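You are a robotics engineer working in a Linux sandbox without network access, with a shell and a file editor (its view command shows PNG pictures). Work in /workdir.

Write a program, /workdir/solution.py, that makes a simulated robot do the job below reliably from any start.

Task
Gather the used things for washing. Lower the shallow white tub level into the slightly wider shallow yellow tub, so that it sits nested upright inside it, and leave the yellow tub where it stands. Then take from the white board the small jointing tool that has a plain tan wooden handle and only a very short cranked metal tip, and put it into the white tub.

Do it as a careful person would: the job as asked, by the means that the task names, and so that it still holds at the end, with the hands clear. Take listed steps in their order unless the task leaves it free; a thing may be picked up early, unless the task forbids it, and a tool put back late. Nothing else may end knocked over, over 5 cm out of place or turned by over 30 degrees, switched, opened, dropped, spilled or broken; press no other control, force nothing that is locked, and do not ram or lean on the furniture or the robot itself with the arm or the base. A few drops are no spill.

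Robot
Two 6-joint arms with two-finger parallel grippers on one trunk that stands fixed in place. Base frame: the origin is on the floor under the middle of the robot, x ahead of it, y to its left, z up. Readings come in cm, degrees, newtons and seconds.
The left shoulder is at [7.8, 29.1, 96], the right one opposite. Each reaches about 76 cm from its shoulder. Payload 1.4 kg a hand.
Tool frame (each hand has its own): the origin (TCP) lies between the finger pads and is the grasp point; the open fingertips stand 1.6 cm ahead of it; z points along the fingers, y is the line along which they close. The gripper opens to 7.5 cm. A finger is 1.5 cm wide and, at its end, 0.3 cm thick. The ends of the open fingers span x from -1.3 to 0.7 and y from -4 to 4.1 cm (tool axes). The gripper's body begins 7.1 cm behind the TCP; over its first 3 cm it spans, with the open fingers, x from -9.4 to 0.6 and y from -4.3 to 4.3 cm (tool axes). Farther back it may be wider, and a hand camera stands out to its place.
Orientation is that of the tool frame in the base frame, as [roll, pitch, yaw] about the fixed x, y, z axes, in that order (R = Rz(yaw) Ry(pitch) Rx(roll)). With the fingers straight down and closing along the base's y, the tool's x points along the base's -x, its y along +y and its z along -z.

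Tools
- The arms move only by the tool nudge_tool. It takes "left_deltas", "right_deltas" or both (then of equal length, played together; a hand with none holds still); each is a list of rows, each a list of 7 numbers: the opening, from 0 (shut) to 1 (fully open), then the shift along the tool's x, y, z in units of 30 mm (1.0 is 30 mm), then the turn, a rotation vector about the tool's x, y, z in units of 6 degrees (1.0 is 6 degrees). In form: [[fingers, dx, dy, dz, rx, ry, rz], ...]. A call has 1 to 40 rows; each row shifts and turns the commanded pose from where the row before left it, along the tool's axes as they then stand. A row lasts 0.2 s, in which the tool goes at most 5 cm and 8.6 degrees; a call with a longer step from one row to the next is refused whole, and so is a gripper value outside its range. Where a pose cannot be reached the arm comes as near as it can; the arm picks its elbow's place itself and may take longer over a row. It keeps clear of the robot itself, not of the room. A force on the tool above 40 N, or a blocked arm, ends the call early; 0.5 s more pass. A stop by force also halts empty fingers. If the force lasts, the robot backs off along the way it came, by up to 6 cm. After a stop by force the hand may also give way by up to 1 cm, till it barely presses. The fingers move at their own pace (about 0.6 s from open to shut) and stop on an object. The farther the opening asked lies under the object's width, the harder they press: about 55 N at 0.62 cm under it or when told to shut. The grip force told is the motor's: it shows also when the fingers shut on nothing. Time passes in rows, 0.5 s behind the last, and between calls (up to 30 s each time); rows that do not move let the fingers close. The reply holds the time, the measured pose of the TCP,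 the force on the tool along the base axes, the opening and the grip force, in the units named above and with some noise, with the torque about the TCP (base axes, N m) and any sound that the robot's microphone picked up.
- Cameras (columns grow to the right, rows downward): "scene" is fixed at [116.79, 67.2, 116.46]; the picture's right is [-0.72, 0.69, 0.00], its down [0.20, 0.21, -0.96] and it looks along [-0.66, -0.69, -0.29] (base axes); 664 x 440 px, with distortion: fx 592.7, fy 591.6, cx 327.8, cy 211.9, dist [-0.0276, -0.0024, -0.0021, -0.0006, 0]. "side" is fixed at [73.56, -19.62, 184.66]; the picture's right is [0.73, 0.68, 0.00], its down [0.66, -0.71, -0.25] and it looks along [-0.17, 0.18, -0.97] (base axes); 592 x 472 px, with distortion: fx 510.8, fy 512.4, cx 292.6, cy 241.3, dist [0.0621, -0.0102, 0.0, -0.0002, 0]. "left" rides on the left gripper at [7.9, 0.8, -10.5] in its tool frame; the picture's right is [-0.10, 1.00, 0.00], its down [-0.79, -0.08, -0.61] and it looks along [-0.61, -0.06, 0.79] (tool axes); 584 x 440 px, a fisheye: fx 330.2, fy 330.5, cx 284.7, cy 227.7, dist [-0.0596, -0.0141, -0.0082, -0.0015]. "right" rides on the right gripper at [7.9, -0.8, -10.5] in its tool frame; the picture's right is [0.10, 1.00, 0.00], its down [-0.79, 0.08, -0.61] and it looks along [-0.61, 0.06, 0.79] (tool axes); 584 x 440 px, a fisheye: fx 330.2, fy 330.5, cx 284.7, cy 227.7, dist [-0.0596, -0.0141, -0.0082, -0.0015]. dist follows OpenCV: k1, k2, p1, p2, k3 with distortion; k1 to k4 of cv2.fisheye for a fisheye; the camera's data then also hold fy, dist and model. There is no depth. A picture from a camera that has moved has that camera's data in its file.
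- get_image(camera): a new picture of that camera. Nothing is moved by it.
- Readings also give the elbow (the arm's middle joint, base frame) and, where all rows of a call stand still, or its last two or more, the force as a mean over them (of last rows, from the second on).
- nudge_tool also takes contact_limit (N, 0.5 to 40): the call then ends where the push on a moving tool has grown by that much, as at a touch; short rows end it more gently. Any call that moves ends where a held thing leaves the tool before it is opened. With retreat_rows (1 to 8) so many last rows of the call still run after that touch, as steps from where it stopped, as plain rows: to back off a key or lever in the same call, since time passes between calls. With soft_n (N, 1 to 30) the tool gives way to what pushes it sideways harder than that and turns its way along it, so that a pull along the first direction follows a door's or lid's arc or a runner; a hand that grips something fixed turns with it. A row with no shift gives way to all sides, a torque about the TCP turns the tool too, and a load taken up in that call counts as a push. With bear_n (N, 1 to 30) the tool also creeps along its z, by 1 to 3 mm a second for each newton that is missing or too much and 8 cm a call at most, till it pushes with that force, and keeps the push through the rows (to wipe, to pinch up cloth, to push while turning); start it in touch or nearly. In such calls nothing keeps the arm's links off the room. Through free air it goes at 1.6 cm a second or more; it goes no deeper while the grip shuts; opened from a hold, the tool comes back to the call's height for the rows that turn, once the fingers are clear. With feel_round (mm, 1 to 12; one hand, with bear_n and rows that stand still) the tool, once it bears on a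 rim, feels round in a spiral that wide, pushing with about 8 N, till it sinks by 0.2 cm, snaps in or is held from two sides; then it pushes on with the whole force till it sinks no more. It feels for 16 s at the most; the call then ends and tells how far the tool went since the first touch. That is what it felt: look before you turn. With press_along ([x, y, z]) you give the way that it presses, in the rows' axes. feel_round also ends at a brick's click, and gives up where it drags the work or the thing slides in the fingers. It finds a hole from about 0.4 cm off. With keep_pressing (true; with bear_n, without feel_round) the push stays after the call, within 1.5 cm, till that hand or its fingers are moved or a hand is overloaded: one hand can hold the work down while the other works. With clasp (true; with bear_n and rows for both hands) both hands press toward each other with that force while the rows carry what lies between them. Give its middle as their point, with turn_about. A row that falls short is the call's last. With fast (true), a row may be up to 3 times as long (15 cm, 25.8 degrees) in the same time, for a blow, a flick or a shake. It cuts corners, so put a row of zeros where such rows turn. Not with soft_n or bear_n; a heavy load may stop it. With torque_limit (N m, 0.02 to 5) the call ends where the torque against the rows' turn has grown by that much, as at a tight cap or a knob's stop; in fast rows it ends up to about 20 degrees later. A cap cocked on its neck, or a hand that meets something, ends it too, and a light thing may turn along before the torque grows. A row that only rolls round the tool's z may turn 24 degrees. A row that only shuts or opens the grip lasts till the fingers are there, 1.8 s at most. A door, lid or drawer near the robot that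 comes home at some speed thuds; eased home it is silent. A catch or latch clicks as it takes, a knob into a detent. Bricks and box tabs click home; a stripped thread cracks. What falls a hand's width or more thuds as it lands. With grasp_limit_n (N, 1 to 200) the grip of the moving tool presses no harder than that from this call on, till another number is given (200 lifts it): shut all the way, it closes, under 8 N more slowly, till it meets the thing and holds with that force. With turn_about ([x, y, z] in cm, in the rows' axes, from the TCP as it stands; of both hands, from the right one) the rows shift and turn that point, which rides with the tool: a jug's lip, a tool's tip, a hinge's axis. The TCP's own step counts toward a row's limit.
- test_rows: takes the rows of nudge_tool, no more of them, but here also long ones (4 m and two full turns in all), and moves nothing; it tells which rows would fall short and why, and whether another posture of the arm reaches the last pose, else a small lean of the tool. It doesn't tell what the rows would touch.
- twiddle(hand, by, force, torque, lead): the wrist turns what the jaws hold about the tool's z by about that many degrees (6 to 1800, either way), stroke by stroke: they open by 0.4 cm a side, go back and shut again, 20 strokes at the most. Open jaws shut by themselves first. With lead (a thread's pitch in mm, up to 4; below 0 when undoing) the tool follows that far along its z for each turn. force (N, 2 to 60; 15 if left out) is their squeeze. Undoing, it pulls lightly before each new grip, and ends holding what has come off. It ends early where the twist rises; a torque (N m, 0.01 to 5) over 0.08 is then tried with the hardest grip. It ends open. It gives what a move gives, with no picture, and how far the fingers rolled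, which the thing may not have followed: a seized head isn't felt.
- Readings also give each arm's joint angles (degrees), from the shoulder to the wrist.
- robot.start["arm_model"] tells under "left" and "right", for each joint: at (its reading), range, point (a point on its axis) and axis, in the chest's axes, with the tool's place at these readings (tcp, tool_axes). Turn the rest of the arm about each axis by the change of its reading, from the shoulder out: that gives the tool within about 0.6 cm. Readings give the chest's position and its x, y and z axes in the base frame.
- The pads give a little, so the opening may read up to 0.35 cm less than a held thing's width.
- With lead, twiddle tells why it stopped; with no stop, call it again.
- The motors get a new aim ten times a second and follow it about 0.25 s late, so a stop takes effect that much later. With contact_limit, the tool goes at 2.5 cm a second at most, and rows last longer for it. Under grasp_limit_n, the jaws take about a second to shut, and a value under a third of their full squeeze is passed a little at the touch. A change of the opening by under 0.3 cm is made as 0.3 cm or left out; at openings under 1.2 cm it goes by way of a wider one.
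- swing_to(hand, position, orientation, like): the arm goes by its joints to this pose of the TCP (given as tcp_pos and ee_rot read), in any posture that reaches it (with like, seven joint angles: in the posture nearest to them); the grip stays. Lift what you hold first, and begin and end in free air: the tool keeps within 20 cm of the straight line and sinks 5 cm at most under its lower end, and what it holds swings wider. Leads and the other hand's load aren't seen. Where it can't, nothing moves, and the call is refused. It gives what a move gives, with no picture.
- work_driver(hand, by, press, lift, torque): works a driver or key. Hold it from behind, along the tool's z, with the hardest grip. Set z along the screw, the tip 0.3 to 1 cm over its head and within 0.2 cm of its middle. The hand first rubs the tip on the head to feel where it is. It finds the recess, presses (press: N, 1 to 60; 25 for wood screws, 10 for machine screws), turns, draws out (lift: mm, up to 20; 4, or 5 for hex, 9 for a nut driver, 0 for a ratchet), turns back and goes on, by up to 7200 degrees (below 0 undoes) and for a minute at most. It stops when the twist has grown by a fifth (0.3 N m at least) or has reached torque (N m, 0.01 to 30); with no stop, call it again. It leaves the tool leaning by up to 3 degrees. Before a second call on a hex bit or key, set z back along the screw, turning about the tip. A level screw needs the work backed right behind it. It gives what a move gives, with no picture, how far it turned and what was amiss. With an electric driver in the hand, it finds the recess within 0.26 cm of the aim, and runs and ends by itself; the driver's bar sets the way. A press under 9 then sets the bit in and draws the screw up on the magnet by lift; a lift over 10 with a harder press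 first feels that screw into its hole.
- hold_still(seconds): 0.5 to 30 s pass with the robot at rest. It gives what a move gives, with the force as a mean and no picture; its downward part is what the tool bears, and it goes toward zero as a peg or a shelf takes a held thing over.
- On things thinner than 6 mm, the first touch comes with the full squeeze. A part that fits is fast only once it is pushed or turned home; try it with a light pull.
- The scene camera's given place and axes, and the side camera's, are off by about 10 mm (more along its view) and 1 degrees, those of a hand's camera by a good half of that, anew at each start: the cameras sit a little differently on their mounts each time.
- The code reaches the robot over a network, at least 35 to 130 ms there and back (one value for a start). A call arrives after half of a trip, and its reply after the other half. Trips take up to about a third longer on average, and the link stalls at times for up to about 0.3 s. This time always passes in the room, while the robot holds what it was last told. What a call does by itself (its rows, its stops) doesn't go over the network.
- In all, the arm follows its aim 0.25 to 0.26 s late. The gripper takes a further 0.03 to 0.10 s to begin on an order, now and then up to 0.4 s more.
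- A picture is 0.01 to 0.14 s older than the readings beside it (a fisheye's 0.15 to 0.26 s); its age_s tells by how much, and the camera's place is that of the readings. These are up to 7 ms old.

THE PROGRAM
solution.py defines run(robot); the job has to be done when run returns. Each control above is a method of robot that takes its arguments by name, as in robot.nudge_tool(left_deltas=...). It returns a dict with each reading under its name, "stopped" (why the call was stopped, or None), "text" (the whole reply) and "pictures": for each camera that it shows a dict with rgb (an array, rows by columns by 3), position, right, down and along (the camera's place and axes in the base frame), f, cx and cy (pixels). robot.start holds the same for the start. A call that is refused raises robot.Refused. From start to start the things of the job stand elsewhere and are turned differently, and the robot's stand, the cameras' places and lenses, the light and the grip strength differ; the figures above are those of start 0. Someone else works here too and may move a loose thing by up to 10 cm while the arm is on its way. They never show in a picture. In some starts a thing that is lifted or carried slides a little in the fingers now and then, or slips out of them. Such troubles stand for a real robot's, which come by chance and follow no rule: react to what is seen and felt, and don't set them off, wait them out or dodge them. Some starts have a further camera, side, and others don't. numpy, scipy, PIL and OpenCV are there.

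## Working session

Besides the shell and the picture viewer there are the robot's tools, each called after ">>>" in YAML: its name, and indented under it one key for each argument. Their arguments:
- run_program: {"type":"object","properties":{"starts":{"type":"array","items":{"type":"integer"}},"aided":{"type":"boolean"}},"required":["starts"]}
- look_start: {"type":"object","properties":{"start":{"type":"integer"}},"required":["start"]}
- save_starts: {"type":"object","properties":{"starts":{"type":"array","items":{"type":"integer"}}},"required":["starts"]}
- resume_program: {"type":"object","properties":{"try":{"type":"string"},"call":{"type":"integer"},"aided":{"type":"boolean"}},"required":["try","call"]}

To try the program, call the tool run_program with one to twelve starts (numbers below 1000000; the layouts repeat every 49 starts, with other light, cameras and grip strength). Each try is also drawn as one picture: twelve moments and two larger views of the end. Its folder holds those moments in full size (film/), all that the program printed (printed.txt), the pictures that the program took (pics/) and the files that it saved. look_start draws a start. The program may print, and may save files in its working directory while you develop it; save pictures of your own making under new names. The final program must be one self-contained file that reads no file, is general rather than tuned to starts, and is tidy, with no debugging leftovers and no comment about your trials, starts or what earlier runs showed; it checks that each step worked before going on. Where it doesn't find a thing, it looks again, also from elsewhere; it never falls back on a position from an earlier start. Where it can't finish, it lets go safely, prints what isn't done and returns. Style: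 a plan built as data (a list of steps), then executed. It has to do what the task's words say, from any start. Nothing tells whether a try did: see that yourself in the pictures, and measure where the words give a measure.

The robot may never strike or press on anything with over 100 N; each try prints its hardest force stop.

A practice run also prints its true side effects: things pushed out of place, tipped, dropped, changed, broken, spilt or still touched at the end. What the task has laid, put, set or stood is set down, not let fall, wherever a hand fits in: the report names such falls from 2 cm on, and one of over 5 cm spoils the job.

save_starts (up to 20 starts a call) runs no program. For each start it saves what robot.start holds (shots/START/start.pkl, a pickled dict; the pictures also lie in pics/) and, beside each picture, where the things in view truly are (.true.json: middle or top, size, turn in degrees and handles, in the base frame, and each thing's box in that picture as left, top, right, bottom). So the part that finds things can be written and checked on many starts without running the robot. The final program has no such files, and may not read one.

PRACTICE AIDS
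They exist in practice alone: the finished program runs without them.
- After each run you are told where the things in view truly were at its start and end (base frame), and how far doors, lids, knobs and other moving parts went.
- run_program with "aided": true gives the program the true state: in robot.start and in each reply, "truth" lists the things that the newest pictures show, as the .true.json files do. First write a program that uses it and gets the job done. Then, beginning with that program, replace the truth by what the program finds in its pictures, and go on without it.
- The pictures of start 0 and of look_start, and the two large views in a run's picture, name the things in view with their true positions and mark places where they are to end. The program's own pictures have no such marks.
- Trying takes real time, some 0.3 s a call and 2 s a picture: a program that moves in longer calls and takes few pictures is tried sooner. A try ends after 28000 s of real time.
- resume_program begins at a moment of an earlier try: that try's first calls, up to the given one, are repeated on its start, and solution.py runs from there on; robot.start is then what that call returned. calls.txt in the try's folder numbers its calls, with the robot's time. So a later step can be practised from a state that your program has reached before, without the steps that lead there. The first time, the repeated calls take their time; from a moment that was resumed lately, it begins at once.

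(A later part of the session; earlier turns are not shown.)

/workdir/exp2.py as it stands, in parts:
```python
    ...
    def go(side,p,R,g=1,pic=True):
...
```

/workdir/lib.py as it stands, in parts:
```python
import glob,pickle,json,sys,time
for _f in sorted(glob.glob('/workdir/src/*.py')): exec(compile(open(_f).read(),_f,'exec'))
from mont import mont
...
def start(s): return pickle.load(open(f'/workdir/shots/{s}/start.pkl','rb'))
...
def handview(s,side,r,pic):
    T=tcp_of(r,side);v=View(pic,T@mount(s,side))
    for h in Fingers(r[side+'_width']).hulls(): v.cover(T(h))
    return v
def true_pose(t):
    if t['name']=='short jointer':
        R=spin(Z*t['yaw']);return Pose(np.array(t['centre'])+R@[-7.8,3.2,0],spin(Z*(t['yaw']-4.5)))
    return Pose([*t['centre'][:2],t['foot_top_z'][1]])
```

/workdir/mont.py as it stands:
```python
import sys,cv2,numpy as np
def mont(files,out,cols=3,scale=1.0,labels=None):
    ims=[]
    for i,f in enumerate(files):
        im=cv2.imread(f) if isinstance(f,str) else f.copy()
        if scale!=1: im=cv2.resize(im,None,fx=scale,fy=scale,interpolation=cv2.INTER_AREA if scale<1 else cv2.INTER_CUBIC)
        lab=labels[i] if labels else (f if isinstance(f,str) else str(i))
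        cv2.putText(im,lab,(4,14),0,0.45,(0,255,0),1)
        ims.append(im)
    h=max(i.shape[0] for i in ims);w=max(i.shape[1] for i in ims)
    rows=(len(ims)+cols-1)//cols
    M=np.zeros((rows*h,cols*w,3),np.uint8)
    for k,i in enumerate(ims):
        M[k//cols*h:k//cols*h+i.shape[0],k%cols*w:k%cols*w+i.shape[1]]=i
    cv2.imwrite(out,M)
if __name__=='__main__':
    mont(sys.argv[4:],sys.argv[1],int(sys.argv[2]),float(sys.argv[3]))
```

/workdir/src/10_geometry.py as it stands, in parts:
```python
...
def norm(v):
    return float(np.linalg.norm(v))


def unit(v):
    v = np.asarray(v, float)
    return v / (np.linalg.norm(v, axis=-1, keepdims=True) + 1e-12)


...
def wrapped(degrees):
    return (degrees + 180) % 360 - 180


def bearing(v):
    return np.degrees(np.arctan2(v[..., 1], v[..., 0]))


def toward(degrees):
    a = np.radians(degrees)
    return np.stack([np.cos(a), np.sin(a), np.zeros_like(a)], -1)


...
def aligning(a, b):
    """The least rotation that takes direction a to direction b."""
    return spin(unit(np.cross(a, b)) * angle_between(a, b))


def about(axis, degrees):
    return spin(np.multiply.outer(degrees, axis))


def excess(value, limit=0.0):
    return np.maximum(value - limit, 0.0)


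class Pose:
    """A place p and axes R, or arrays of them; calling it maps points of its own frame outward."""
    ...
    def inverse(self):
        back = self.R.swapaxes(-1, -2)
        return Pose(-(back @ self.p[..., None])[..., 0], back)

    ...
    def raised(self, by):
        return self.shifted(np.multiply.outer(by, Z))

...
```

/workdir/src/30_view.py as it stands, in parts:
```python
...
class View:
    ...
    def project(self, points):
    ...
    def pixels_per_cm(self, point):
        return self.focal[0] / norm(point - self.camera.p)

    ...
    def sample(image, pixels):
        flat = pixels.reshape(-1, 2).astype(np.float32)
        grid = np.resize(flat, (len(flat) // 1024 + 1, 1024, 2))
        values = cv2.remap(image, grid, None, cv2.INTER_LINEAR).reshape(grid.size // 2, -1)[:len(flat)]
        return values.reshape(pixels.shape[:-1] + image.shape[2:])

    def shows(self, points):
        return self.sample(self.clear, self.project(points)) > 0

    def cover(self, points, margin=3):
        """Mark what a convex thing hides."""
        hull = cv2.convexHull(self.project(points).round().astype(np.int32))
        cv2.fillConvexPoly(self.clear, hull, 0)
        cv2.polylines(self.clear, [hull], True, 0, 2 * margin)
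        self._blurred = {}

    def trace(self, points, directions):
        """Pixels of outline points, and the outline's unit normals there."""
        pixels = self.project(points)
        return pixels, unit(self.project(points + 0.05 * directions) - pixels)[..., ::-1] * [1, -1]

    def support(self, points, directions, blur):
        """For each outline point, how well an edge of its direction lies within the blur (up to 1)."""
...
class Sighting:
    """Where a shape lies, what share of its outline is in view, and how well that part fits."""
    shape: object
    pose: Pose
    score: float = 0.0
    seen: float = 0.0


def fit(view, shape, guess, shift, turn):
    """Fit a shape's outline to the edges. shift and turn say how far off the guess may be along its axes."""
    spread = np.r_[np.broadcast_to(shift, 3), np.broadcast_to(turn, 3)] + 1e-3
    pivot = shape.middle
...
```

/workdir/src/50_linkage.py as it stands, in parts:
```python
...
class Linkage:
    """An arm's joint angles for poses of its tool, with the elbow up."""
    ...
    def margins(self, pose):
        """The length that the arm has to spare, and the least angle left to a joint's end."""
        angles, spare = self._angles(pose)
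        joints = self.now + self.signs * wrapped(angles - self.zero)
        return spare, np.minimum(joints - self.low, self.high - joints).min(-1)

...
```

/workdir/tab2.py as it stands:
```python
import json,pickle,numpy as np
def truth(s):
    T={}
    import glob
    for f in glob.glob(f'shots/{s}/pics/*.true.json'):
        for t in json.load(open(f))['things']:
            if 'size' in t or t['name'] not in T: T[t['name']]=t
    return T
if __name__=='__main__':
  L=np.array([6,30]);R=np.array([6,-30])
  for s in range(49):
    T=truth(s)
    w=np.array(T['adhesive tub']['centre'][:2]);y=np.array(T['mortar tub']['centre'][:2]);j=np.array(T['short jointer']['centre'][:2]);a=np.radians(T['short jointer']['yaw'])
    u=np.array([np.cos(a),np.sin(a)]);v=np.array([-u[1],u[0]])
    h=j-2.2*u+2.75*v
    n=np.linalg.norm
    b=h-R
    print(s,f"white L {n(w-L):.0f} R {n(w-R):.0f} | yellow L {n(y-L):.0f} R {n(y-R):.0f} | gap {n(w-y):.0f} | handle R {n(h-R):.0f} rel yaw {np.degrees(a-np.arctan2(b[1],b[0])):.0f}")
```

View /workdir/my/m.png

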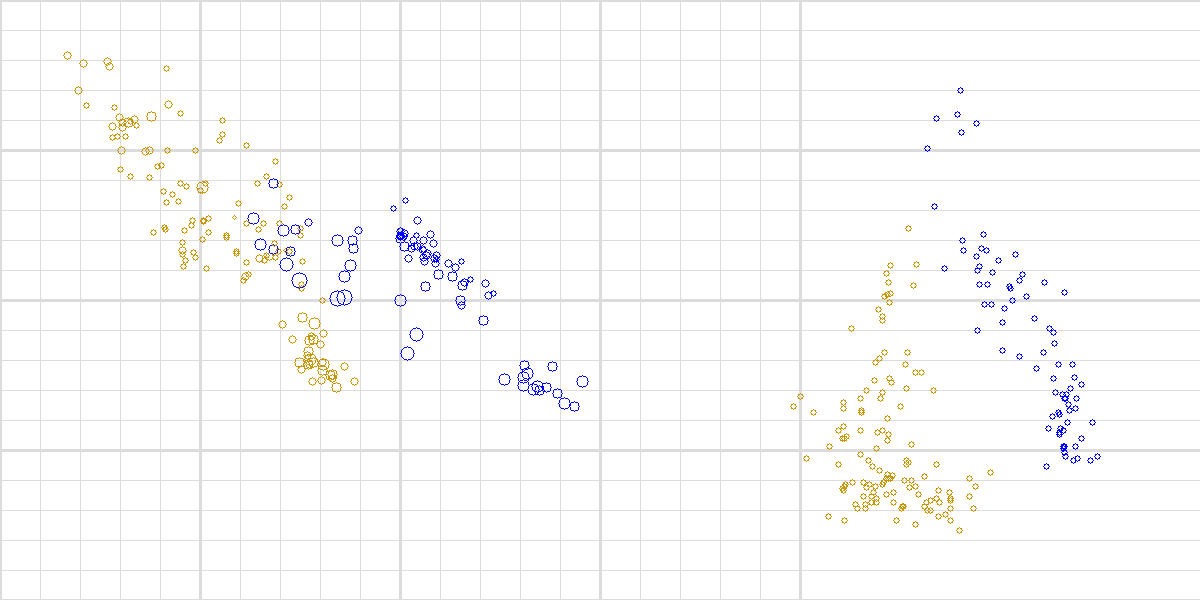

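```bash
cd /workdir; cat > src/20_shapes.py <<'E'
# ---------------------------------------------------------------- shapes of the things

BENCH_Z = 76.2          # heights at which a search begins; each close look measures them anew
BOARD_Z = 77.8


def along_line(points, count):
    """Evenly spaced points of a polyline, with its directions there."""
    points = np.asarray(points, float)
    run = np.r_[0, np.cumsum(np.linalg.norm(np.diff(points, axis=0), axis=1))]
    at = (np.arange(count) + 0.5) / count * run[-1]
    piece = np.searchsorted(run, at) - 1
    direction = unit(np.diff(points, axis=0))[piece]
    return points[piece] + direction * (at - run[piece])[:, None], direction


def rod_edges(centres, directions, radius, eye):
    """Both outlines of a round rod as seen from the eye."""
    side = unit(np.cross(directions, eye - centres)) * np.reshape(radius, (-1, 1))
    return np.concatenate([centres + side, centres - side], -2), np.concatenate([directions, directions], -2)


def silhouette(cloud, eye, count):
    """The outline of a convex cloud of points as seen from the eye."""
    rays = (cloud - eye) @ aligning(Z, cloud.mean(0) - eye)
    corners = cv2.convexHull((rays[:, :2] / rays[:, 2:]).astype(np.float32), returnPoints=False).ravel()
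    loop = np.roll(corners, -corners.argmin())
    return along_line(cloud[np.r_[loop, loop[0]]], count)


class Tub:
    """A cone with a bead round its rim. Its frame lies at the rim's top, z up."""
    BEAD = 0.27
    RING = toward(np.arange(0, 360, 6.0))
    ROUND = np.cross(Z, RING)
    middle = np.zeros(3)

    def __init__(self, name, rim, foot, height):
        self.name, self.rim, self.foot, self.height = name, rim, foot, height
        self.wall = rim + 0.07
        self.slope = (self.wall - foot) / height
        self.rods = self.RING[::3] * rim - Z * self.BEAD, self.ROUND[::3], self.BEAD

    def outline(self, eye):
        parts = [rod_edges(self.RING * self.rim - Z * self.BEAD, self.ROUND, self.BEAD, eye)]
        level = self.wall + self.slope * eye[2]
        facing = self.RING @ eye > level
        parts.append(((self.RING * self.foot - Z * self.height)[facing], self.ROUND[facing]))
        if abs(level) < 0.95 * norm(eye[:2]):
            for side in (-1, 1):
                out = toward(bearing(eye) + side * np.degrees(np.arccos(level / norm(eye[:2]))))
                parts.append(along_line([out * self.wall - Z * 1.5, out * self.foot - Z * self.height], 8))
        return [np.vstack(part) for part in zip(*parts)]

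    def hulls(self):
        return [np.vstack([self.RING * (self.rim + self.BEAD), self.RING * self.foot - Z * self.height])]

    def overlap(self, pose, balls, margin):
        """How far balls (x, y, z, radius) that ride on a pose in this frame must rise to clear tub and bench."""
        centres, radii = pose(balls[:, :3]), balls[:, 3]
        r, wide = np.hypot(centres[..., 0], centres[..., 1]), radii + margin
        inner, outer = self.rim - self.BEAD, self.rim + self.BEAD + 0.7
        beside = excess(np.maximum(inner - r, r - outer))
        on_rim = np.sqrt(excess(wide ** 2 - beside ** 2)) - margin
        within = np.maximum(0.25 - self.height + radii, (r + wide - inner) / self.slope)
        lowest = np.where(beside < wide, on_rim, np.where(r < inner, within, 1.0 - self.height + radii))
        return (lowest - centres[..., 2]).max(-1)


class Jointer:
    """A turned handle along x from its butt, and a crank to one side (1 left, -1 right)."""
    name = "jointer"
    STATIONS = np.array([0.0, 0.4, 1.0, 2.2, 4.0, 6.0, 8.0, 9.7, 10.9, 11.4])
    RADII = np.array([0.81, 1.04, 1.11, 1.2, 1.27, 1.28, 1.27, 1.19, 1.07, 0.81])
    RADIUS = RADII.max()
    CRANK = np.array([[11.85, 0.0, -0.14], [12.02, 5.41, -1.0], [15.61, 5.06, -0.95]])
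    WIRE = 0.17
    middle = np.array([6.4, 0.0, 0.0])

    def __init__(self, side):
        self.crank = self.CRANK * [1, side, 1]
        ring = np.roll(Tub.RING, 1, axis=1)
        self.handle = np.vstack([X * s + ring * r for s, r in zip(self.STATIONS, self.RADII)])
        axis, wire = along_line([X * 0.4, X * 11.0], 10), along_line(self.crank, 9)
        radii = np.r_[np.interp(axis[0][:, 0], self.STATIONS, self.RADII), np.full(9, self.WIRE)]
        self.rods = np.vstack([axis[0], wire[0]]), np.vstack([axis[1], wire[1]]), radii
        self.balls = np.vstack([np.c_[self.rods[0], radii], np.c_[self.crank, np.full(3, self.WIRE)]])

    def pieces(self, eye):
        """The outlines of the handle, the shank and the tip."""
        elbow, corner, tip = self.crank
        return [silhouette(self.handle, eye, 50),
                rod_edges(*along_line([0.75 * elbow + 0.25 * corner, corner], 12), self.WIRE, eye),
                rod_edges(*along_line([corner, tip], 10), self.WIRE, eye)]

    def outline(self, eye):
        return [np.vstack(part) for part in zip(*self.pieces(eye))]

    def hulls(self):
        return [self.handle, self.crank[:2], self.crank[1:]]


class Fingers:
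    """Both fingers at a given opening, in the tool frame."""
    TIP = 1.6
    BACK = np.array([[0.5, 0.28, 1.63], [0.51, 0.77, -1.16], [0.48, 1.59, -3.06], [0.54, 2.36, -5.07],
                     [0.2, 2.55, -5.8]])
    CREASE = np.array([[0.43, -0.03, 1.6], [0.67, 0.37, -5.6]])
    FRONT = np.array([[-0.37, 0.02, 1.75], [-1.69, 0.0, 0.29], [-2.79, 0.1, -0.8], [-4.94, 0.22, -3.22]])
    BODY = np.array([[x, y, z] for x in (-9.4, 0.6) for y in np.linspace(-6.5, 6.5, 7) for z in (-5.8, -10.0)])
    FINGER_BALLS = np.array([[0.25, 0.15, 1.4, 0.22], [0.15, 0.3, 0.2, 0.35], [0.1, 0.4, -1.1, 0.45],
                             [0.0, 0.7, -2.5, 0.7], [-0.3, 1.0, -4.0, 1.0], [-0.6, 1.2, -5.5, 1.3],
                             [-0.3, 0.1, 1.4, 0.22], [-1.3, 0.2, 0.3, 0.3], [-2.4, 0.25, -0.8, 0.35],
                             [-3.5, 0.3, -2.0, 0.4], [-4.5, 0.4, -3.2, 0.5]])
    WRIST_BALLS = np.array([[x, y, -8.6, 1.6] for x in (-1.0, -4.4, -7.8) for y in (-4.0, 0.0, 4.0)]
                           + [[9.0, 0.0, -11.9, 2.0], [-4.4, 0.0, -14.0, 4.0], [-4.4, 0.0, -20.0, 4.0]])
    middle = np.zeros(3)

    def __init__(self, opening):
        self.opening = opening
        centres, radii = self.FINGER_BALLS[:, :3], self.FINGER_BALLS[:, 3]
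        self.balls = np.vstack([np.c_[finger, radii] for finger in self.both(centres)] + [self.WRIST_BALLS])

    def both(self, points):
        return [(np.asarray(points) + Y * self.opening / 2) * [1, side, 1] for side in (-1, 1)]

    def outline(self, eye):
        lines = ((self.BACK, 24), (self.CREASE, 10), (self.FRONT, 18), ([self.CREASE[0], self.BACK[0]], 2))
        parts = [along_line(line, count) for points, count in lines for line in self.both(points)]
        return [np.vstack(part) for part in zip(*parts)]

    def hulls(self):
        tip = np.vstack([self.BACK[:2], self.CREASE[:1], self.FRONT[:3]])
        root = np.vstack([self.BACK[1:], self.CREASE[1:], self.FRONT[2:], [[-7.5, 0.3, -6.0]]])
        return self.both(tip) + self.both(root) + [self.BODY]


WHITE = Tub("white tub", rim=6.4, foot=5.56, height=6.42)
YELLOW = Tub("yellow tub", rim=7.08, foot=5.92, height=6.92)
JOINTER, JOINTER_OVERTURNED = Jointer(-1), Jointer(1)


E
python - <<'E'
s=open('src/30_view.py').read()
a=s.index('    def cover(');b=s.index('    def trace(')
s=s[:a]+'''    def cover(self, shape, pose):
        """Leave out of account what a shape hides."""
        for points in shape.hulls():
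            hull = cv2.convexHull(self.project(pose(points)).round().astype(np.int32))
            cv2.fillConvexPoly(self.clear, hull, 0)
            cv2.polylines(self.clear, [hull], True, 0, 6)
        self._blurred = {}

'''+s[b:]
s=s.replace('''    score: float = 0.0
    seen: float = 0.0
''','''    score: float = 0.0
    seen: float = 0.0

    @property
    def middle(self):
        return self.pose(self.shape.middle)
''')
open('src/30_view.py','w').write(s)
s=open('lib.py').read()
s=s.replace("    for h in Fingers(r[side+'_width']).hulls(): v.cover(T(h))","    v.cover(Fingers(r[side+'_width']),T)").replace("glob.glob('/workdir/src/*.py')","glob.glob('/workdir/src/[0-8]*.py')")
open('lib.py','w').write(s)
E
cat > src/40_finding.py <<'E'
# ---------------------------------------------------------------- finding things in a picture

def rods_support(view, poses, rods, blur):
    centres, directions, radii = rods
    directions = np.broadcast_to(poses.turn(directions), poses.p.shape[:-1] + directions.shape)
    return view.support(*rod_edges(poses(centres), directions, radii, view.camera.p), blur).mean(-1)


def peaks(places, merits, apart, count):
    """Indices of the best places, each some way from the better ones."""
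    left, kept = np.argsort(-merits)[:200 * count], []
    while len(left) and len(kept) < count:
        kept.append(left[0])
        left = left[np.linalg.norm(places[left] - places[left[0]], axis=1) > apart]
    return kept


def places_in_view(view, centre, radius):
    """A grid on a level disc, as far as it is in view, and the blur that suits its spacing."""
    ticks = np.arange(-radius, radius, 0.6)
    offsets = np.stack(np.meshgrid(ticks, ticks, [0.0]), -1).reshape(-1, 3)
    places = centre + offsets[np.linalg.norm(offsets, axis=1) <= radius]
    blur = np.clip(0.3 * view.pixels_per_cm(centre), 1.5, 7.0)
    return places[view.within(places)], blur


def whiteness(view, pose):
    """About 1.15 for the inside of a white tub and 0.6 for a yellow one, in warm light and in cold."""
    spots = pose(np.vstack([Tub.RING[::4] * r - Z * 0.7 for r in (1.5, 3.0, 4.5)]))
    red, green, blue = view.sample(view.rgb, view.project(spots))[view.shows(spots)].T + 2.0
    return float(np.median(red * blue / green ** 2 * (green / 100) ** 0.35)) if len(green) else 0.9


def tub_likeness(view, found):
    sign = 1 if found.shape is WHITE else -1
    off_colour = excess(0.03, sign * (whiteness(view, found.pose) - 0.9))
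    return found.score - 2 * off_colour - excess(0.3, found.seen)


def tub_guesses(view, tub, centre, radius):
    places, blur = places_in_view(view, centre, radius)
    if not len(places):
        return []
    merits = rods_support(view, Pose(places), tub.rods, blur)
    return [Sighting(tub, Pose(places[i])) for i in peaks(places, merits, 3.0, 5)]


def mottling(view, pose):
    """How much a handle's brightness varies from spot to spot along it."""
    eye = pose.inverse()(view.camera.p)
    facing = about(X, np.degrees(np.arctan2(eye[2], eye[1])) + np.array([-30, -10, 10, 30])) @ Y
    spots = pose(np.outer(np.arange(1.5, 10.0, 0.4), X) + 1.2 * facing[:, None])
    shade, shown = view.sample(view.shade, view.project(spots)) + 0.03, view.shows(spots)
    bumps = abs(shade[:, 1:-1] * 2 / (shade[:, :-2] + shade[:, 2:]) - 1).mean(-1)[shown[:, :-2] & shown[:, 2:]]
    return float(np.percentile(bumps, 65)) if len(bumps) else 1.0


def jointer_likeness(view, found):
    """High only where a plain handle's sides and ends, the shank and the short tip all fit."""
    eye = found.pose.inverse()(view.camera.p)
    (points, directions), *crank = found.shape.pieces(eye)
    butt, front, left = points[:, 0] < 0.45, points[:, 0] > 10.85, points @ np.cross(X, eye) > 0
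    handle = [(points[part], directions[part]) for part in (butt, front, left & ~butt & ~front, ~left & ~butt & ~front)]
    scores = []
    for points, directions in handle + crank:
        shown = view.shows(found.pose(points))
        if shown.sum() >= 3:
            scores.append(view.support(found.pose(points[shown]), found.pose.turn(directions[shown]), 1.5).mean())
    if len(scores) < 4:
        return 0.0
    return np.mean(scores + sorted(scores)[:2]) - 15 * excess(mottling(view, found.pose), 0.014) - 0.03 * (6 - len(scores))


def jointer_guesses(view, centre, radius):
    """First any bar as thick as the handle, then each way in which the crank may stand out from it."""
    places, blur = places_in_view(view, centre, radius)
    places = places[unit(view.camera.p - places)[:, 2] > 0.35]
    if not len(places):
        return []
    headings = np.arange(0, 180, 10.0)
    bar = along_line([-X * 5, X * 5], 5) + (1.22,)
    merits = np.array([rods_support(view, Pose(places, about(Z, a)), bar, blur) for a in headings])
    along, across, turn = np.reshape(np.meshgrid(np.arange(-7.4, -3.9, 0.55), [-0.3, 0, 0.3],
                                                 np.add.outer([0, 180], np.arange(-8, 9, 4.0))), (3, -1))
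    variants = Pose(R=about(Z, turn)) @ Pose(np.c_[along, across, 0 * along])
    guesses = []
    for i in peaks(places, merits.max(0), 1.3, 60):
        poses = Pose(places[i], about(Z, headings[merits[:, i].argmax()])) @ variants
        for shape in (JOINTER, JOINTER_OVERTURNED):
            merit = rods_support(view, poses, shape.rods, 0.8 * blur)
            pose = poses[merit.argmax()]
            guesses.append(Sighting(shape, pose, merit.max() - 5 * excess(mottling(view, pose), 0.014)))
    marks = np.array([np.r_[guess.pose.p, guess.pose(guess.shape.crank[2])] for guess in guesses])
    return [guesses[i] for i in peaks(marks, np.array([guess.score for guess in guesses]), 2.5, 6)]


def confirm(view, guesses, slack=1.0):
    """Fit the guesses; the one that then looks most like its thing, if any does."""
    best, least = None, 0.45
    for guess in guesses:
        if isinstance(guess.shape, Tub):
            found = fit(view, guess.shape, guess.pose, 0.7 * slack, (2.5, 2.5, 0))
            likeness = tub_likeness(view, found)
        else:
            found = fit(view, guess.shape, guess.pose, np.array([0.6, 0.5, 0.3]) * slack, 2.5)
            likeness = jointer_likeness(view, found)
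        if likeness > least:
            best, least = found, likeness
    return best


def search(view, shape, centre, radius):
    """Look for a thing that rests level, with its middle on a disc."""
    if isinstance(shape, Tub):
        return confirm(view, tub_guesses(view, shape, centre, radius))
    return confirm(view, jointer_guesses(view, centre, radius))


E
python - <<'E'
s=open('src/30_view.py').read()
s=s.replace('''    def shows(self, points):''','''    def within(self, points):
        pixels = self.project(points)
        return ((pixels > 0) & (pixels < self.rgb.shape[1::-1])).all(-1)

    def shows(self, points):''')
open('src/30_view.py','w').write(s)
E
cat > src/60_planning.py <<'E'
# ---------------------------------------------------------------- choosing grips and set-down poses

RIM_DEPTH = 1.5         # how far the fingertips reach down the white tub's wall
RIM_OPENING = 4.5
TUB_HOVER = 8.6         # height of the carried tub's rim over the yellow one's
SEATED = 0.2            # and its height when nested
LYING_DEPTH = 2.5       # how far the jointer's middle lies under the rim when its butt rests in the tub


def tip_advance(depth, lean):
    """How far along the fingers the TCP lies past a point that their tips are to pass by this depth."""
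    lean = np.radians(lean)
    return (depth - 0.45 * abs(np.sin(lean))) / np.cos(lean) - Fingers.TIP


def rim_grip(heading, side, lean, skew):
    """The tool's pose in a tub's frame that pinches the wall on its left (1) or right (-1).

    With a skew the fingers meet the wall askew and swing the tub square to them as they shut.
    """
    R = about(Z, skew) @ about(X, -side * np.degrees(WHITE.slope)) @ about(Y, -lean) @ FINGERS_DOWN
    wall = np.multiply.outer(side, Y) * (WHITE.rim - 0.1) - Z * RIM_DEPTH / 2
    return Pose(R=about(Z, heading)) @ Pose(wall + R[..., 2] * tip_advance(RIM_DEPTH / 2, lean)[..., None], R)


def plan_tub(linkage, white, yellow):
    """Cost, grip in the white tub's frame, and the turn of the tub on its way to the yellow one."""
    balls = Fingers(RIM_OPENING).balls

    def cost(side, lean, skew, take, give):
        grip = white @ rim_grip(take, np.sign(side), lean, skew)
        seat = yellow @ rim_grip(give, np.sign(side), lean, 0 * skew)
        strain = sum(linkage.strain(pose) for pose in (grip, grip.raised(TUB_HOVER), seat, seat.raised(TUB_HOVER)))
        bump = excess(YELLOW.overlap(yellow.inverse() @ grip, balls, 2.5))
        twist = sum((wrapped(heading - bearing(tub.p - linkage.base)) / 70) ** 2
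                    for heading, tub in ((take, white), (give, yellow)))
        return 0.5 * strain + 3 * bump + twist + ((lean - 25) / 25) ** 2 + (skew / 15) ** 2

    (side, lean, skew, take, give), least = cheapest(cost, (-1, 1), (0, 58), (-45, 45), (-150, 150), (-150, 150))
    return least, rim_grip(take, np.sign(side), lean, skew), give - take - skew


def handle_opening(tilt):
    """A hand that tilts round the handle opens less, or its lower finger would meet the board early."""
    return 2 * Jointer.RADIUS + np.interp(abs(tilt), [5, 25], [2.8, 1.0])


def handle_grip(station, lean, tilt, facing):
    """The tool's pose in the jointer's frame that holds its handle, facing the crank (1) or the butt (-1)."""
    R = about(X, tilt) @ about(Z, 90 - 90 * facing) @ about(Y, -lean) @ FINGERS_DOWN
    slant = np.radians(abs(tilt))
    depth = np.minimum(0.9, (Jointer.RADIUS - (Jointer.RADIUS + 0.3) * np.sin(slant)) / np.cos(slant))
    return Pose(np.multiply.outer(station, X) + R[..., 2] * tip_advance(depth, lean)[..., None], R)


LAYING_RANGES = (-180, 180), (25, 65), (-90, 90), (-3, 4), (-4, 4)


def laid_in_tub(shape, grip, heading, rise, roll, along, across):
    """The jointer's pose in the tub's frame, butt down and as low as it and the hand that holds it can go."""
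    R = about(Y, -rise) @ about(X, roll)
    offset = np.multiply.outer(along, X) + np.multiply.outer(across, Y)
    pose = Pose(R=about(Z, heading)) @ Pose(offset - R @ shape.middle, R)
    fingers = Fingers(2 * Jointer.RADIUS + 1.2).balls
    return pose.raised(np.maximum(WHITE.overlap(pose, shape.balls, 0.5), WHITE.overlap(pose @ grip, fingers, 0.4) + 0.3))


def laying_cost(linkage, shape, grip, tub, *laying):
    pose = laid_in_tub(shape, grip, *laying)
    tool = tub @ pose @ grip
    drop = pose(shape.middle)[..., 2] + LYING_DEPTH
    return drop + excess(drop, 1.6) * 3 + 0.3 * (linkage.strain(tool) + linkage.strain(tool.raised(8.0)))


def plan_jointer(linkage, jointer, tub):
    """Cost, grip in the jointer's frame and opening, such that the same hand can lay it into the tub."""
    def cost(station, lean, tilt, facing, *laying):
        grip = handle_grip(station, lean, tilt, np.sign(facing))
        tool = jointer.pose @ grip
        strain = linkage.strain(tool) + linkage.strain(tool.raised(4.0))
        bump = excess(WHITE.overlap(tub.inverse() @ tool, Fingers(5.0).balls, 1.0) - 3.0 * (tool.p[..., 2] < 0))
        awkward = (tilt / 20) ** 2 + ((station - 6.5) / 3) ** 2 + ((lean - 20) / 30) ** 2 + (facing < 0)
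        return 0.3 * (strain + awkward) + 0 * bump + laying_cost(linkage, jointer.shape, grip, tub, *laying)

    (station, lean, tilt, facing, *_), least = cheapest(cost, (3, 10), (-20, 44), (-38, 38), (-0.5, 1), *LAYING_RANGES)
    return least, handle_grip(station, lean, tilt, np.sign(facing)), handle_opening(tilt)


def plan_laying(linkage, shape, grip, tub):
    """Cost and the jointer's pose in the tub's frame for a grip as it has turned out."""
    laying, least = cheapest(lambda *laying: laying_cost(linkage, shape, grip, tub, *laying), *LAYING_RANGES)
    return least, laid_in_tub(shape, grip, *laying)


E
cat > t11.py <<'E'
from lib import *
np.set_printoptions(precision=1,suppress=True,linewidth=170)
_c=cheapest
def cheapest(*a):
    global last
    r=_c(*a);last=r[0];return r
import lib;lib.cheapest=cheapest
for s in range(49):
    T=truth(s);d=start(s);L={k:Linkage(d['arm_model'][k],np.array(d['chest position'])) for k in('left','right')}
    w,y,j=[true_pose(T[n]) for n in('adhesive tub','mortar tub','short jointer')]
    t=time.time();o=[]
    for k in L:
        c,g,turn=plan_tub(L[k],w,y);o.append((c,k,last,L[k].margins(w@g)[0]))
    c,k,x,sp=min(o,key=lambda a:a[0]);t=time.time()-t
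    c2,g,op=plan_jointer(L['right'],Sighting(JOINTER,j),y.raised(.2));x2=last
    c3,p=plan_laying(L['right'],JOINTER,g,y.raised(.2))
    print('%2d %5s %4.1f'%(s,k,c),x,'%.1f'%sp,'| R%.0f %.1f'%(norm((y.p-L['right'].base)[:2]),c2),x2[:7],'%.1f drop %.1f'%(c3,p(JOINTER.middle)[2]+2.5),last[:3])
print(t)
E
export OMP_NUM_THREADS=1 OPENBLAS_NUM_THREADS=1; time python t11.py
```

```text
 0  left  3.5 [ -0.6  58.   10.8 -44.6 -23.9] 1.8 | R67 0.2 [ 6.4 26.9  3.1  0.4 27.3 29.5 -9.3] 0.1 drop 0.1 [44.8 29.3 -8.5]
 1  left  0.1 [ -0.5  30.6   0.  -20.2 -57. ] 9.8 | R47 0.2 [ 7.2 28.5  3.7  0.3 25.5 29.3 -8.5] 0.1 drop 0.1 [101.6  29.2 -14.8]
 2  left  0.3 [ -0.4  34.6  -0.1 -34.  -40.2] 4.9 | R47 0.3 [ 6.9 29.4 -1.8  0.4 91.2 29.  -7.2] 0.2 drop 0.2 [50.8 28.9 -7.4]
 3  left  0.1 [ -0.2  31.5  -0.2 -16.  -28.1] 5.3 | R61 0.3 [ 8.1 22.6 -3.6  0.3 28.2 30.3 -8.3] 0.1 drop 0.1 [ 84.1  29.2 -16.3]
 4  left  0.1 [ -0.3  30.6  -0.2 -27.3 -44.7] 5.3 | R44 0.1 [ 6.9 24.9  2.1  0.4 26.5 29.5 -7.7] 0.1 drop 0.1 [76.3 29.2 -9.9]
 5  left  1.0 [  0.6  47.2  -0.9  21.1 -22. ] 3.9 | R65 0.3 [ 6.7 28.2 -2.3  0.7 16.1 29.7 -6.8] 0.2 drop 0.2 [31.3 29.6 -6.8]
 6  left  0.7 [  0.5  42.6  -0.5  10.9 -44.2] 4.2 | R43 0.1 [  6.2  17.3   2.2   0.8  89.5  29.4 -11.9] 0.1 drop 0.1 [ 66.1  29.2 -14.4]
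 7  left  0.8 [  0.6  44.8  -0.6  19.5 -21.9] 4.1 | R66 0.2 [  6.1  23.    6.4   0.1  41.2  30.1 -10.7] 0.1 drop 0.1 [ 44.3  29.2 -11.8]
 8  left  7.6 [ -0.8  58.   22.6 -50.4  -9.5] 0.8 | R75 2.5 [ 10.   17.2 -22.9   0.7 119.2  48.7 -23.3] 1.5 drop 1.4 [-24.   46.9  71.4]
 9  left  0.1 [ -0.5  29.6  -0.2 -21.4 -34. ] 5.4 | R52 0.1 [ 6.9 26.9  2.6  0.6 81.7 29.3 -9.7] 0.1 drop 0.1 [ 55.   29.2 -12.3]
10  left  0.1 [  1.   30.2   0.1   9.3 -30.3] 5.3 | R55 0.2 [  6.2  21.    3.8   0.4  21.7  29.8 -11. ] 0.1 drop 0.1 [ 63.7  29.2 -11.9]
11  left  1.5 [ -0.6  53.    1.6 -22.5 -19.4] 3.4 | R70 0.9 [  8.1  26.4  -2.6   0.6  63.1  35.2 -15.5] 0.7 drop 0.4 [ 74.6  32.5 -26.9]
12  left  0.2 [ -0.3  33.7  -0.2 -35.8 -38.7] 5.0 | R50 0.1 [  6.4  25.6   5.3   0.8  32.4  29.4 -10.1] 0.1 drop 0.1 [ 20.   29.2 -11.1]
13  left  0.2 [  0.6  33.7   0.1  10.3 -45.3] 5.0 | R44 0.2 [  7.3  11.1   1.8   0.9  43.7  29.4 -13.1] 0.1 drop 0.1 [113.9  29.2 -22.8]
14  left  0.6 [  0.9  40.4  -0.2   3.6 -37.3] 4.4 | R51 0.1 [  6.7  18.8   3.5   0.6 108.3  29.3 -14.5] 0.1 drop 0.1 [ 99.9  29.2 -14. ]
15  left  2.2 [ -0.6  58.    3.7 -29.  -20.1] 2.7 | R68 0.4 [ 7.9 29.7 -8.7  1.  54.5 29.6 -7.6] 0.2 drop 0.1 [55.8 29.5 -7.8]
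16  left  0.2 [  0.2  33.2   0.2  13.5 -26.9] 5.1 | R59 0.2 [  7.7  16.3   5.3   0.8  65.5  29.5 -28.3] 0.1 drop 0.1 [100.3  29.2 -21.6]
17  left  0.7 [ -0.6  42.7   0.4 -37.  -43.5] 4.2 | R45 0.2 [  7.   11.2  -3.    0.5  60.4  29.7 -18.3] 0.1 drop 0.1 [ 65.1  29.2 -11. ]
18  left  5.2 [ -0.8  58.   16.7 -46.6 -21.7] 1.2 | R62 0.2 [ 6.3 24.6  2.8  0.7 16.8 29.5 -7.4] 0.1 drop 0.1 [66.3 29.2 -9.4]
19  left  0.1 [ -0.1  31.6  -0.2 -29.8 -31.4] 5.2 | R53 0.1 [  6.6  15.1   3.3   0.9  62.6  29.5 -10.4] 0.1 drop 0.1 [108.6  29.2 -11.1]
20  left  0.1 [  1.   30.3   0.1  -2.3 -40.2] 5.4 | R48 0.1 [  6.4  23.8   0.9   0.5 100.9  29.2  -9. ] 0.1 drop 0.1 [ 76.4  29.2 -11.1]
21  left  3.1 [ -1.   58.    8.7 -34.8 -22.3] 2.0 | R67 0.1 [  6.5  25.6   2.1   0.5  44.   29.4 -10.7] 0.1 drop 0.1 [43.4 29.2 -8.7]
22  left  0.2 [  0.3  34.9   0.1   9.2 -35.3] 5.0 | R48 0.1 [ 6.7 25.8 -0.2  0.3  2.3 29.5 -7.5] 0.1 drop 0.1 [67.9 29.2 -8.9]
23  left  0.2 [  0.3  32.6  -0.1  -7.4 -38. ] 18.0 | R35 2.2 [  6.5  27.9 -38.    0.9 -43.5  32.3  20.1] 0.8 drop 0.8 [-16.8  32.1  19.1]
24  left  0.5 [  0.4  40.4  -0.3  23.8 -26.9] 4.4 | R60 0.1 [ 6.6 22.6 -1.4  0.4 26.6 29.5 -8.5] 0.1 drop 0.1 [56.3 29.2 -9.2]
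25  left  0.0 [ -0.6  25.8  -0.1 -11.7 -31.2] 6.0 | R53 0.1 [  6.9  17.7   1.5   1.  108.1  29.2  -8.9] 0.1 drop 0.1 [ 75.4  29.2 -18.1]
26  left  0.1 [  0.6  30.4  -0.   -1.8 -31.7] 20.1 | R45 1.1 [  7.3  24.  -29.3   0.8  31.5  32.8   5.7] 0.4 drop 0.4 [111.9  32.6   5.3]
27  left  1.2 [  1.   49.7  -1.1  20.8 -36.5] 3.6 | R50 0.1 [  6.5  17.8   2.1   0.7  52.7  29.3 -10.2] 0.1 drop 0.1 [35.4 29.2 -9.2]
28  left  1.1 [  0.5  48.4  -1.    7.5 -38.6] 3.7 | R47 0.1 [  6.6  14.5  -1.1   0.7  59.4  29.4 -12.3] 0.1 drop 0.1 [66.4 29.3 -8.9]
29  left  0.4 [  0.2  37.8  -0.1  24.7 -31. ] 4.6 | R53 0.1 [  7.   19.    3.3   1.   86.9  29.3 -18. ] 0.1 drop 0.1 [113.8  29.2 -19.6]
30  left  0.0 [ -0.1  25.6  -0.1  -5.4 -38.2] 6.1 | R49 0.1 [ 6.9 18.9  1.3  0.7 67.6 29.3 -9.8] 0.1 drop 0.1 [ 56.4  29.2 -13.7]
31  left  0.7 [  0.   42.3  -0.4  18.6 -21.9] 4.3 | R64 0.3 [ 6.9 19.3 -2.4  0.4 57.8 31.6 -4.2] 0.1 drop 0.1 [ 74.   29.2 -13.6]
32  left  0.0 [ -0.5  24.9  -0.1  -4.6 -47.8] 10.4 | R40 2.0 [  6.4  23.8 -38.    0.9  86.3  34.9  19.7] 0.6 drop 0.6 [99.3 35.1 20.4]
33  left  0.3 [  0.5  36.4  -0.   14.9 -29.4] 4.7 | R57 0.2 [  7.4  22.1  -2.7   0.5  60.5  29.6 -13.9] 0.1 drop 0.1 [ 76.9  29.2 -13.5]
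34  left  0.0 [  0.3  25.   -0.   -4.  -41.3] 8.7 | R45 0.1 [  7.1  13.8   1.    0.8  60.2  29.3 -12.6] 0.1 drop 0.1 [ 59.4  29.2 -15.8]
35  left  6.8 [ -0.8  58.   21.  -46.4 -25.4] 0.9 | R60 0.2 [  7.4  14.8   2.3   0.6  99.1  29.7 -16.8] 0.1 drop 0.1 [ 66.5  29.3 -13.5]
36  left  0.4 [  0.3  37.5  -0.   11.8 -28.2] 4.7 | R59 0.1 [  5.9  20.3   2.9   0.5  55.   29.3 -11.5] 0.1 drop 0.1 [ 63.9  29.2 -10.7]
37  left  9.2 [  0.6  58.  -26.3  52.3 -19.7] 0.5 | R68 0.3 [  6.9  28.    2.1   0.5  46.4  30.  -10.9] 0.2 drop 0.2 [ 47.9  29.8 -13.4]
38  left  0.1 [  0.2  30.8   0.1   6.8 -31. ] 5.2 | R54 0.1 [  6.5  17.   -0.1   0.5  31.9  29.2 -11.1] 0.1 drop 0.1 [ 59.7  29.2 -11.8]
39  left  0.8 [ -0.7  45.    0.6 -20.7 -23.2] 4.0 | R63 0.2 [ 7.1 24.8  5.8  0.6 35.8 30.2 -7.2] 0.1 drop 0.1 [ 74.2  29.2 -12. ]
40  left  0.4 [  0.9  37.3  -0.   24.4 -21.5] 4.7 | R63 0.2 [ 6.7 22.4  2.2  0.9 35.9 30.  -8.9] 0.1 drop 0.1 [49.9 29.2 -8.9]
41  left  0.7 [ 0.2 42.5 -0.4 27.8 -6.3] 4.2 | R72 1.5 [  9.2  22.5  -0.7   1.   98.1  41.2 -34. ] 1.2 drop 1.1 [ 3.5 42.5 31.3]
42  left  0.1 [  0.7  28.7   0.2   1.3 -29.3] 5.5 | R54 0.1 [  6.9  24.6   0.9   0.9  74.4  29.2 -14. ] 0.1 drop 0.1 [ 66.8  29.2 -12.7]
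43  left  0.6 [  0.2  41.7  -0.2  18.2 -26.3] 4.3 | R58 0.1 [  6.5  21.8   2.5   1.   18.5  29.5 -10.6] 0.1 drop 0.1 [55.2 29.2 -8.8]
44  left  0.1 [ -0.   29.3  -0.1 -30.6 -45.2] 5.5 | R42 0.1 [  7.2  15.4  -0.7   0.7 106.8  29.3  -9.6] 0.1 drop 0.1 [ 80.7  29.2 -10.1]
45  left  3.0 [ -0.6  58.    8.3 -29.2 -30.3] 2.0 | R53 0.2 [  7.5  14.1  -1.6   0.6  67.5  29.3 -13.7] 0.1 drop 0.1 [ 61.8  29.2 -10.3]
46  left  0.0 [ -0.3  28.2  -0.1 -17.5 -67.7] 19.3 | R31 1.1 [  6.7  21.4 -29.2   0.5   5.   33.6  10. ] 0.4 drop 0.4 [78.1 32.8  6.9]
47  left  1.1 [  0.8  47.7  -0.9  27.7 -28.4] 3.8 | R58 0.1 [  7.   24.9   0.4   0.5  34.8  29.3 -13.3] 0.1 drop 0.1 [ 48.1  29.2 -11.6]
48  left  0.3 [ -0.   35.   -0.1 -29.7 -36.9] 4.9 | R55 0.4 [ 6.5 28.2  0.5  0.7  1.8 29.4 -6.4] 0.2 drop 0.2 [57.7 29.3 -7.4]
0.3137328624725342
real	0m38.466s
user	0m36.060s
sys	0m2.027s
```

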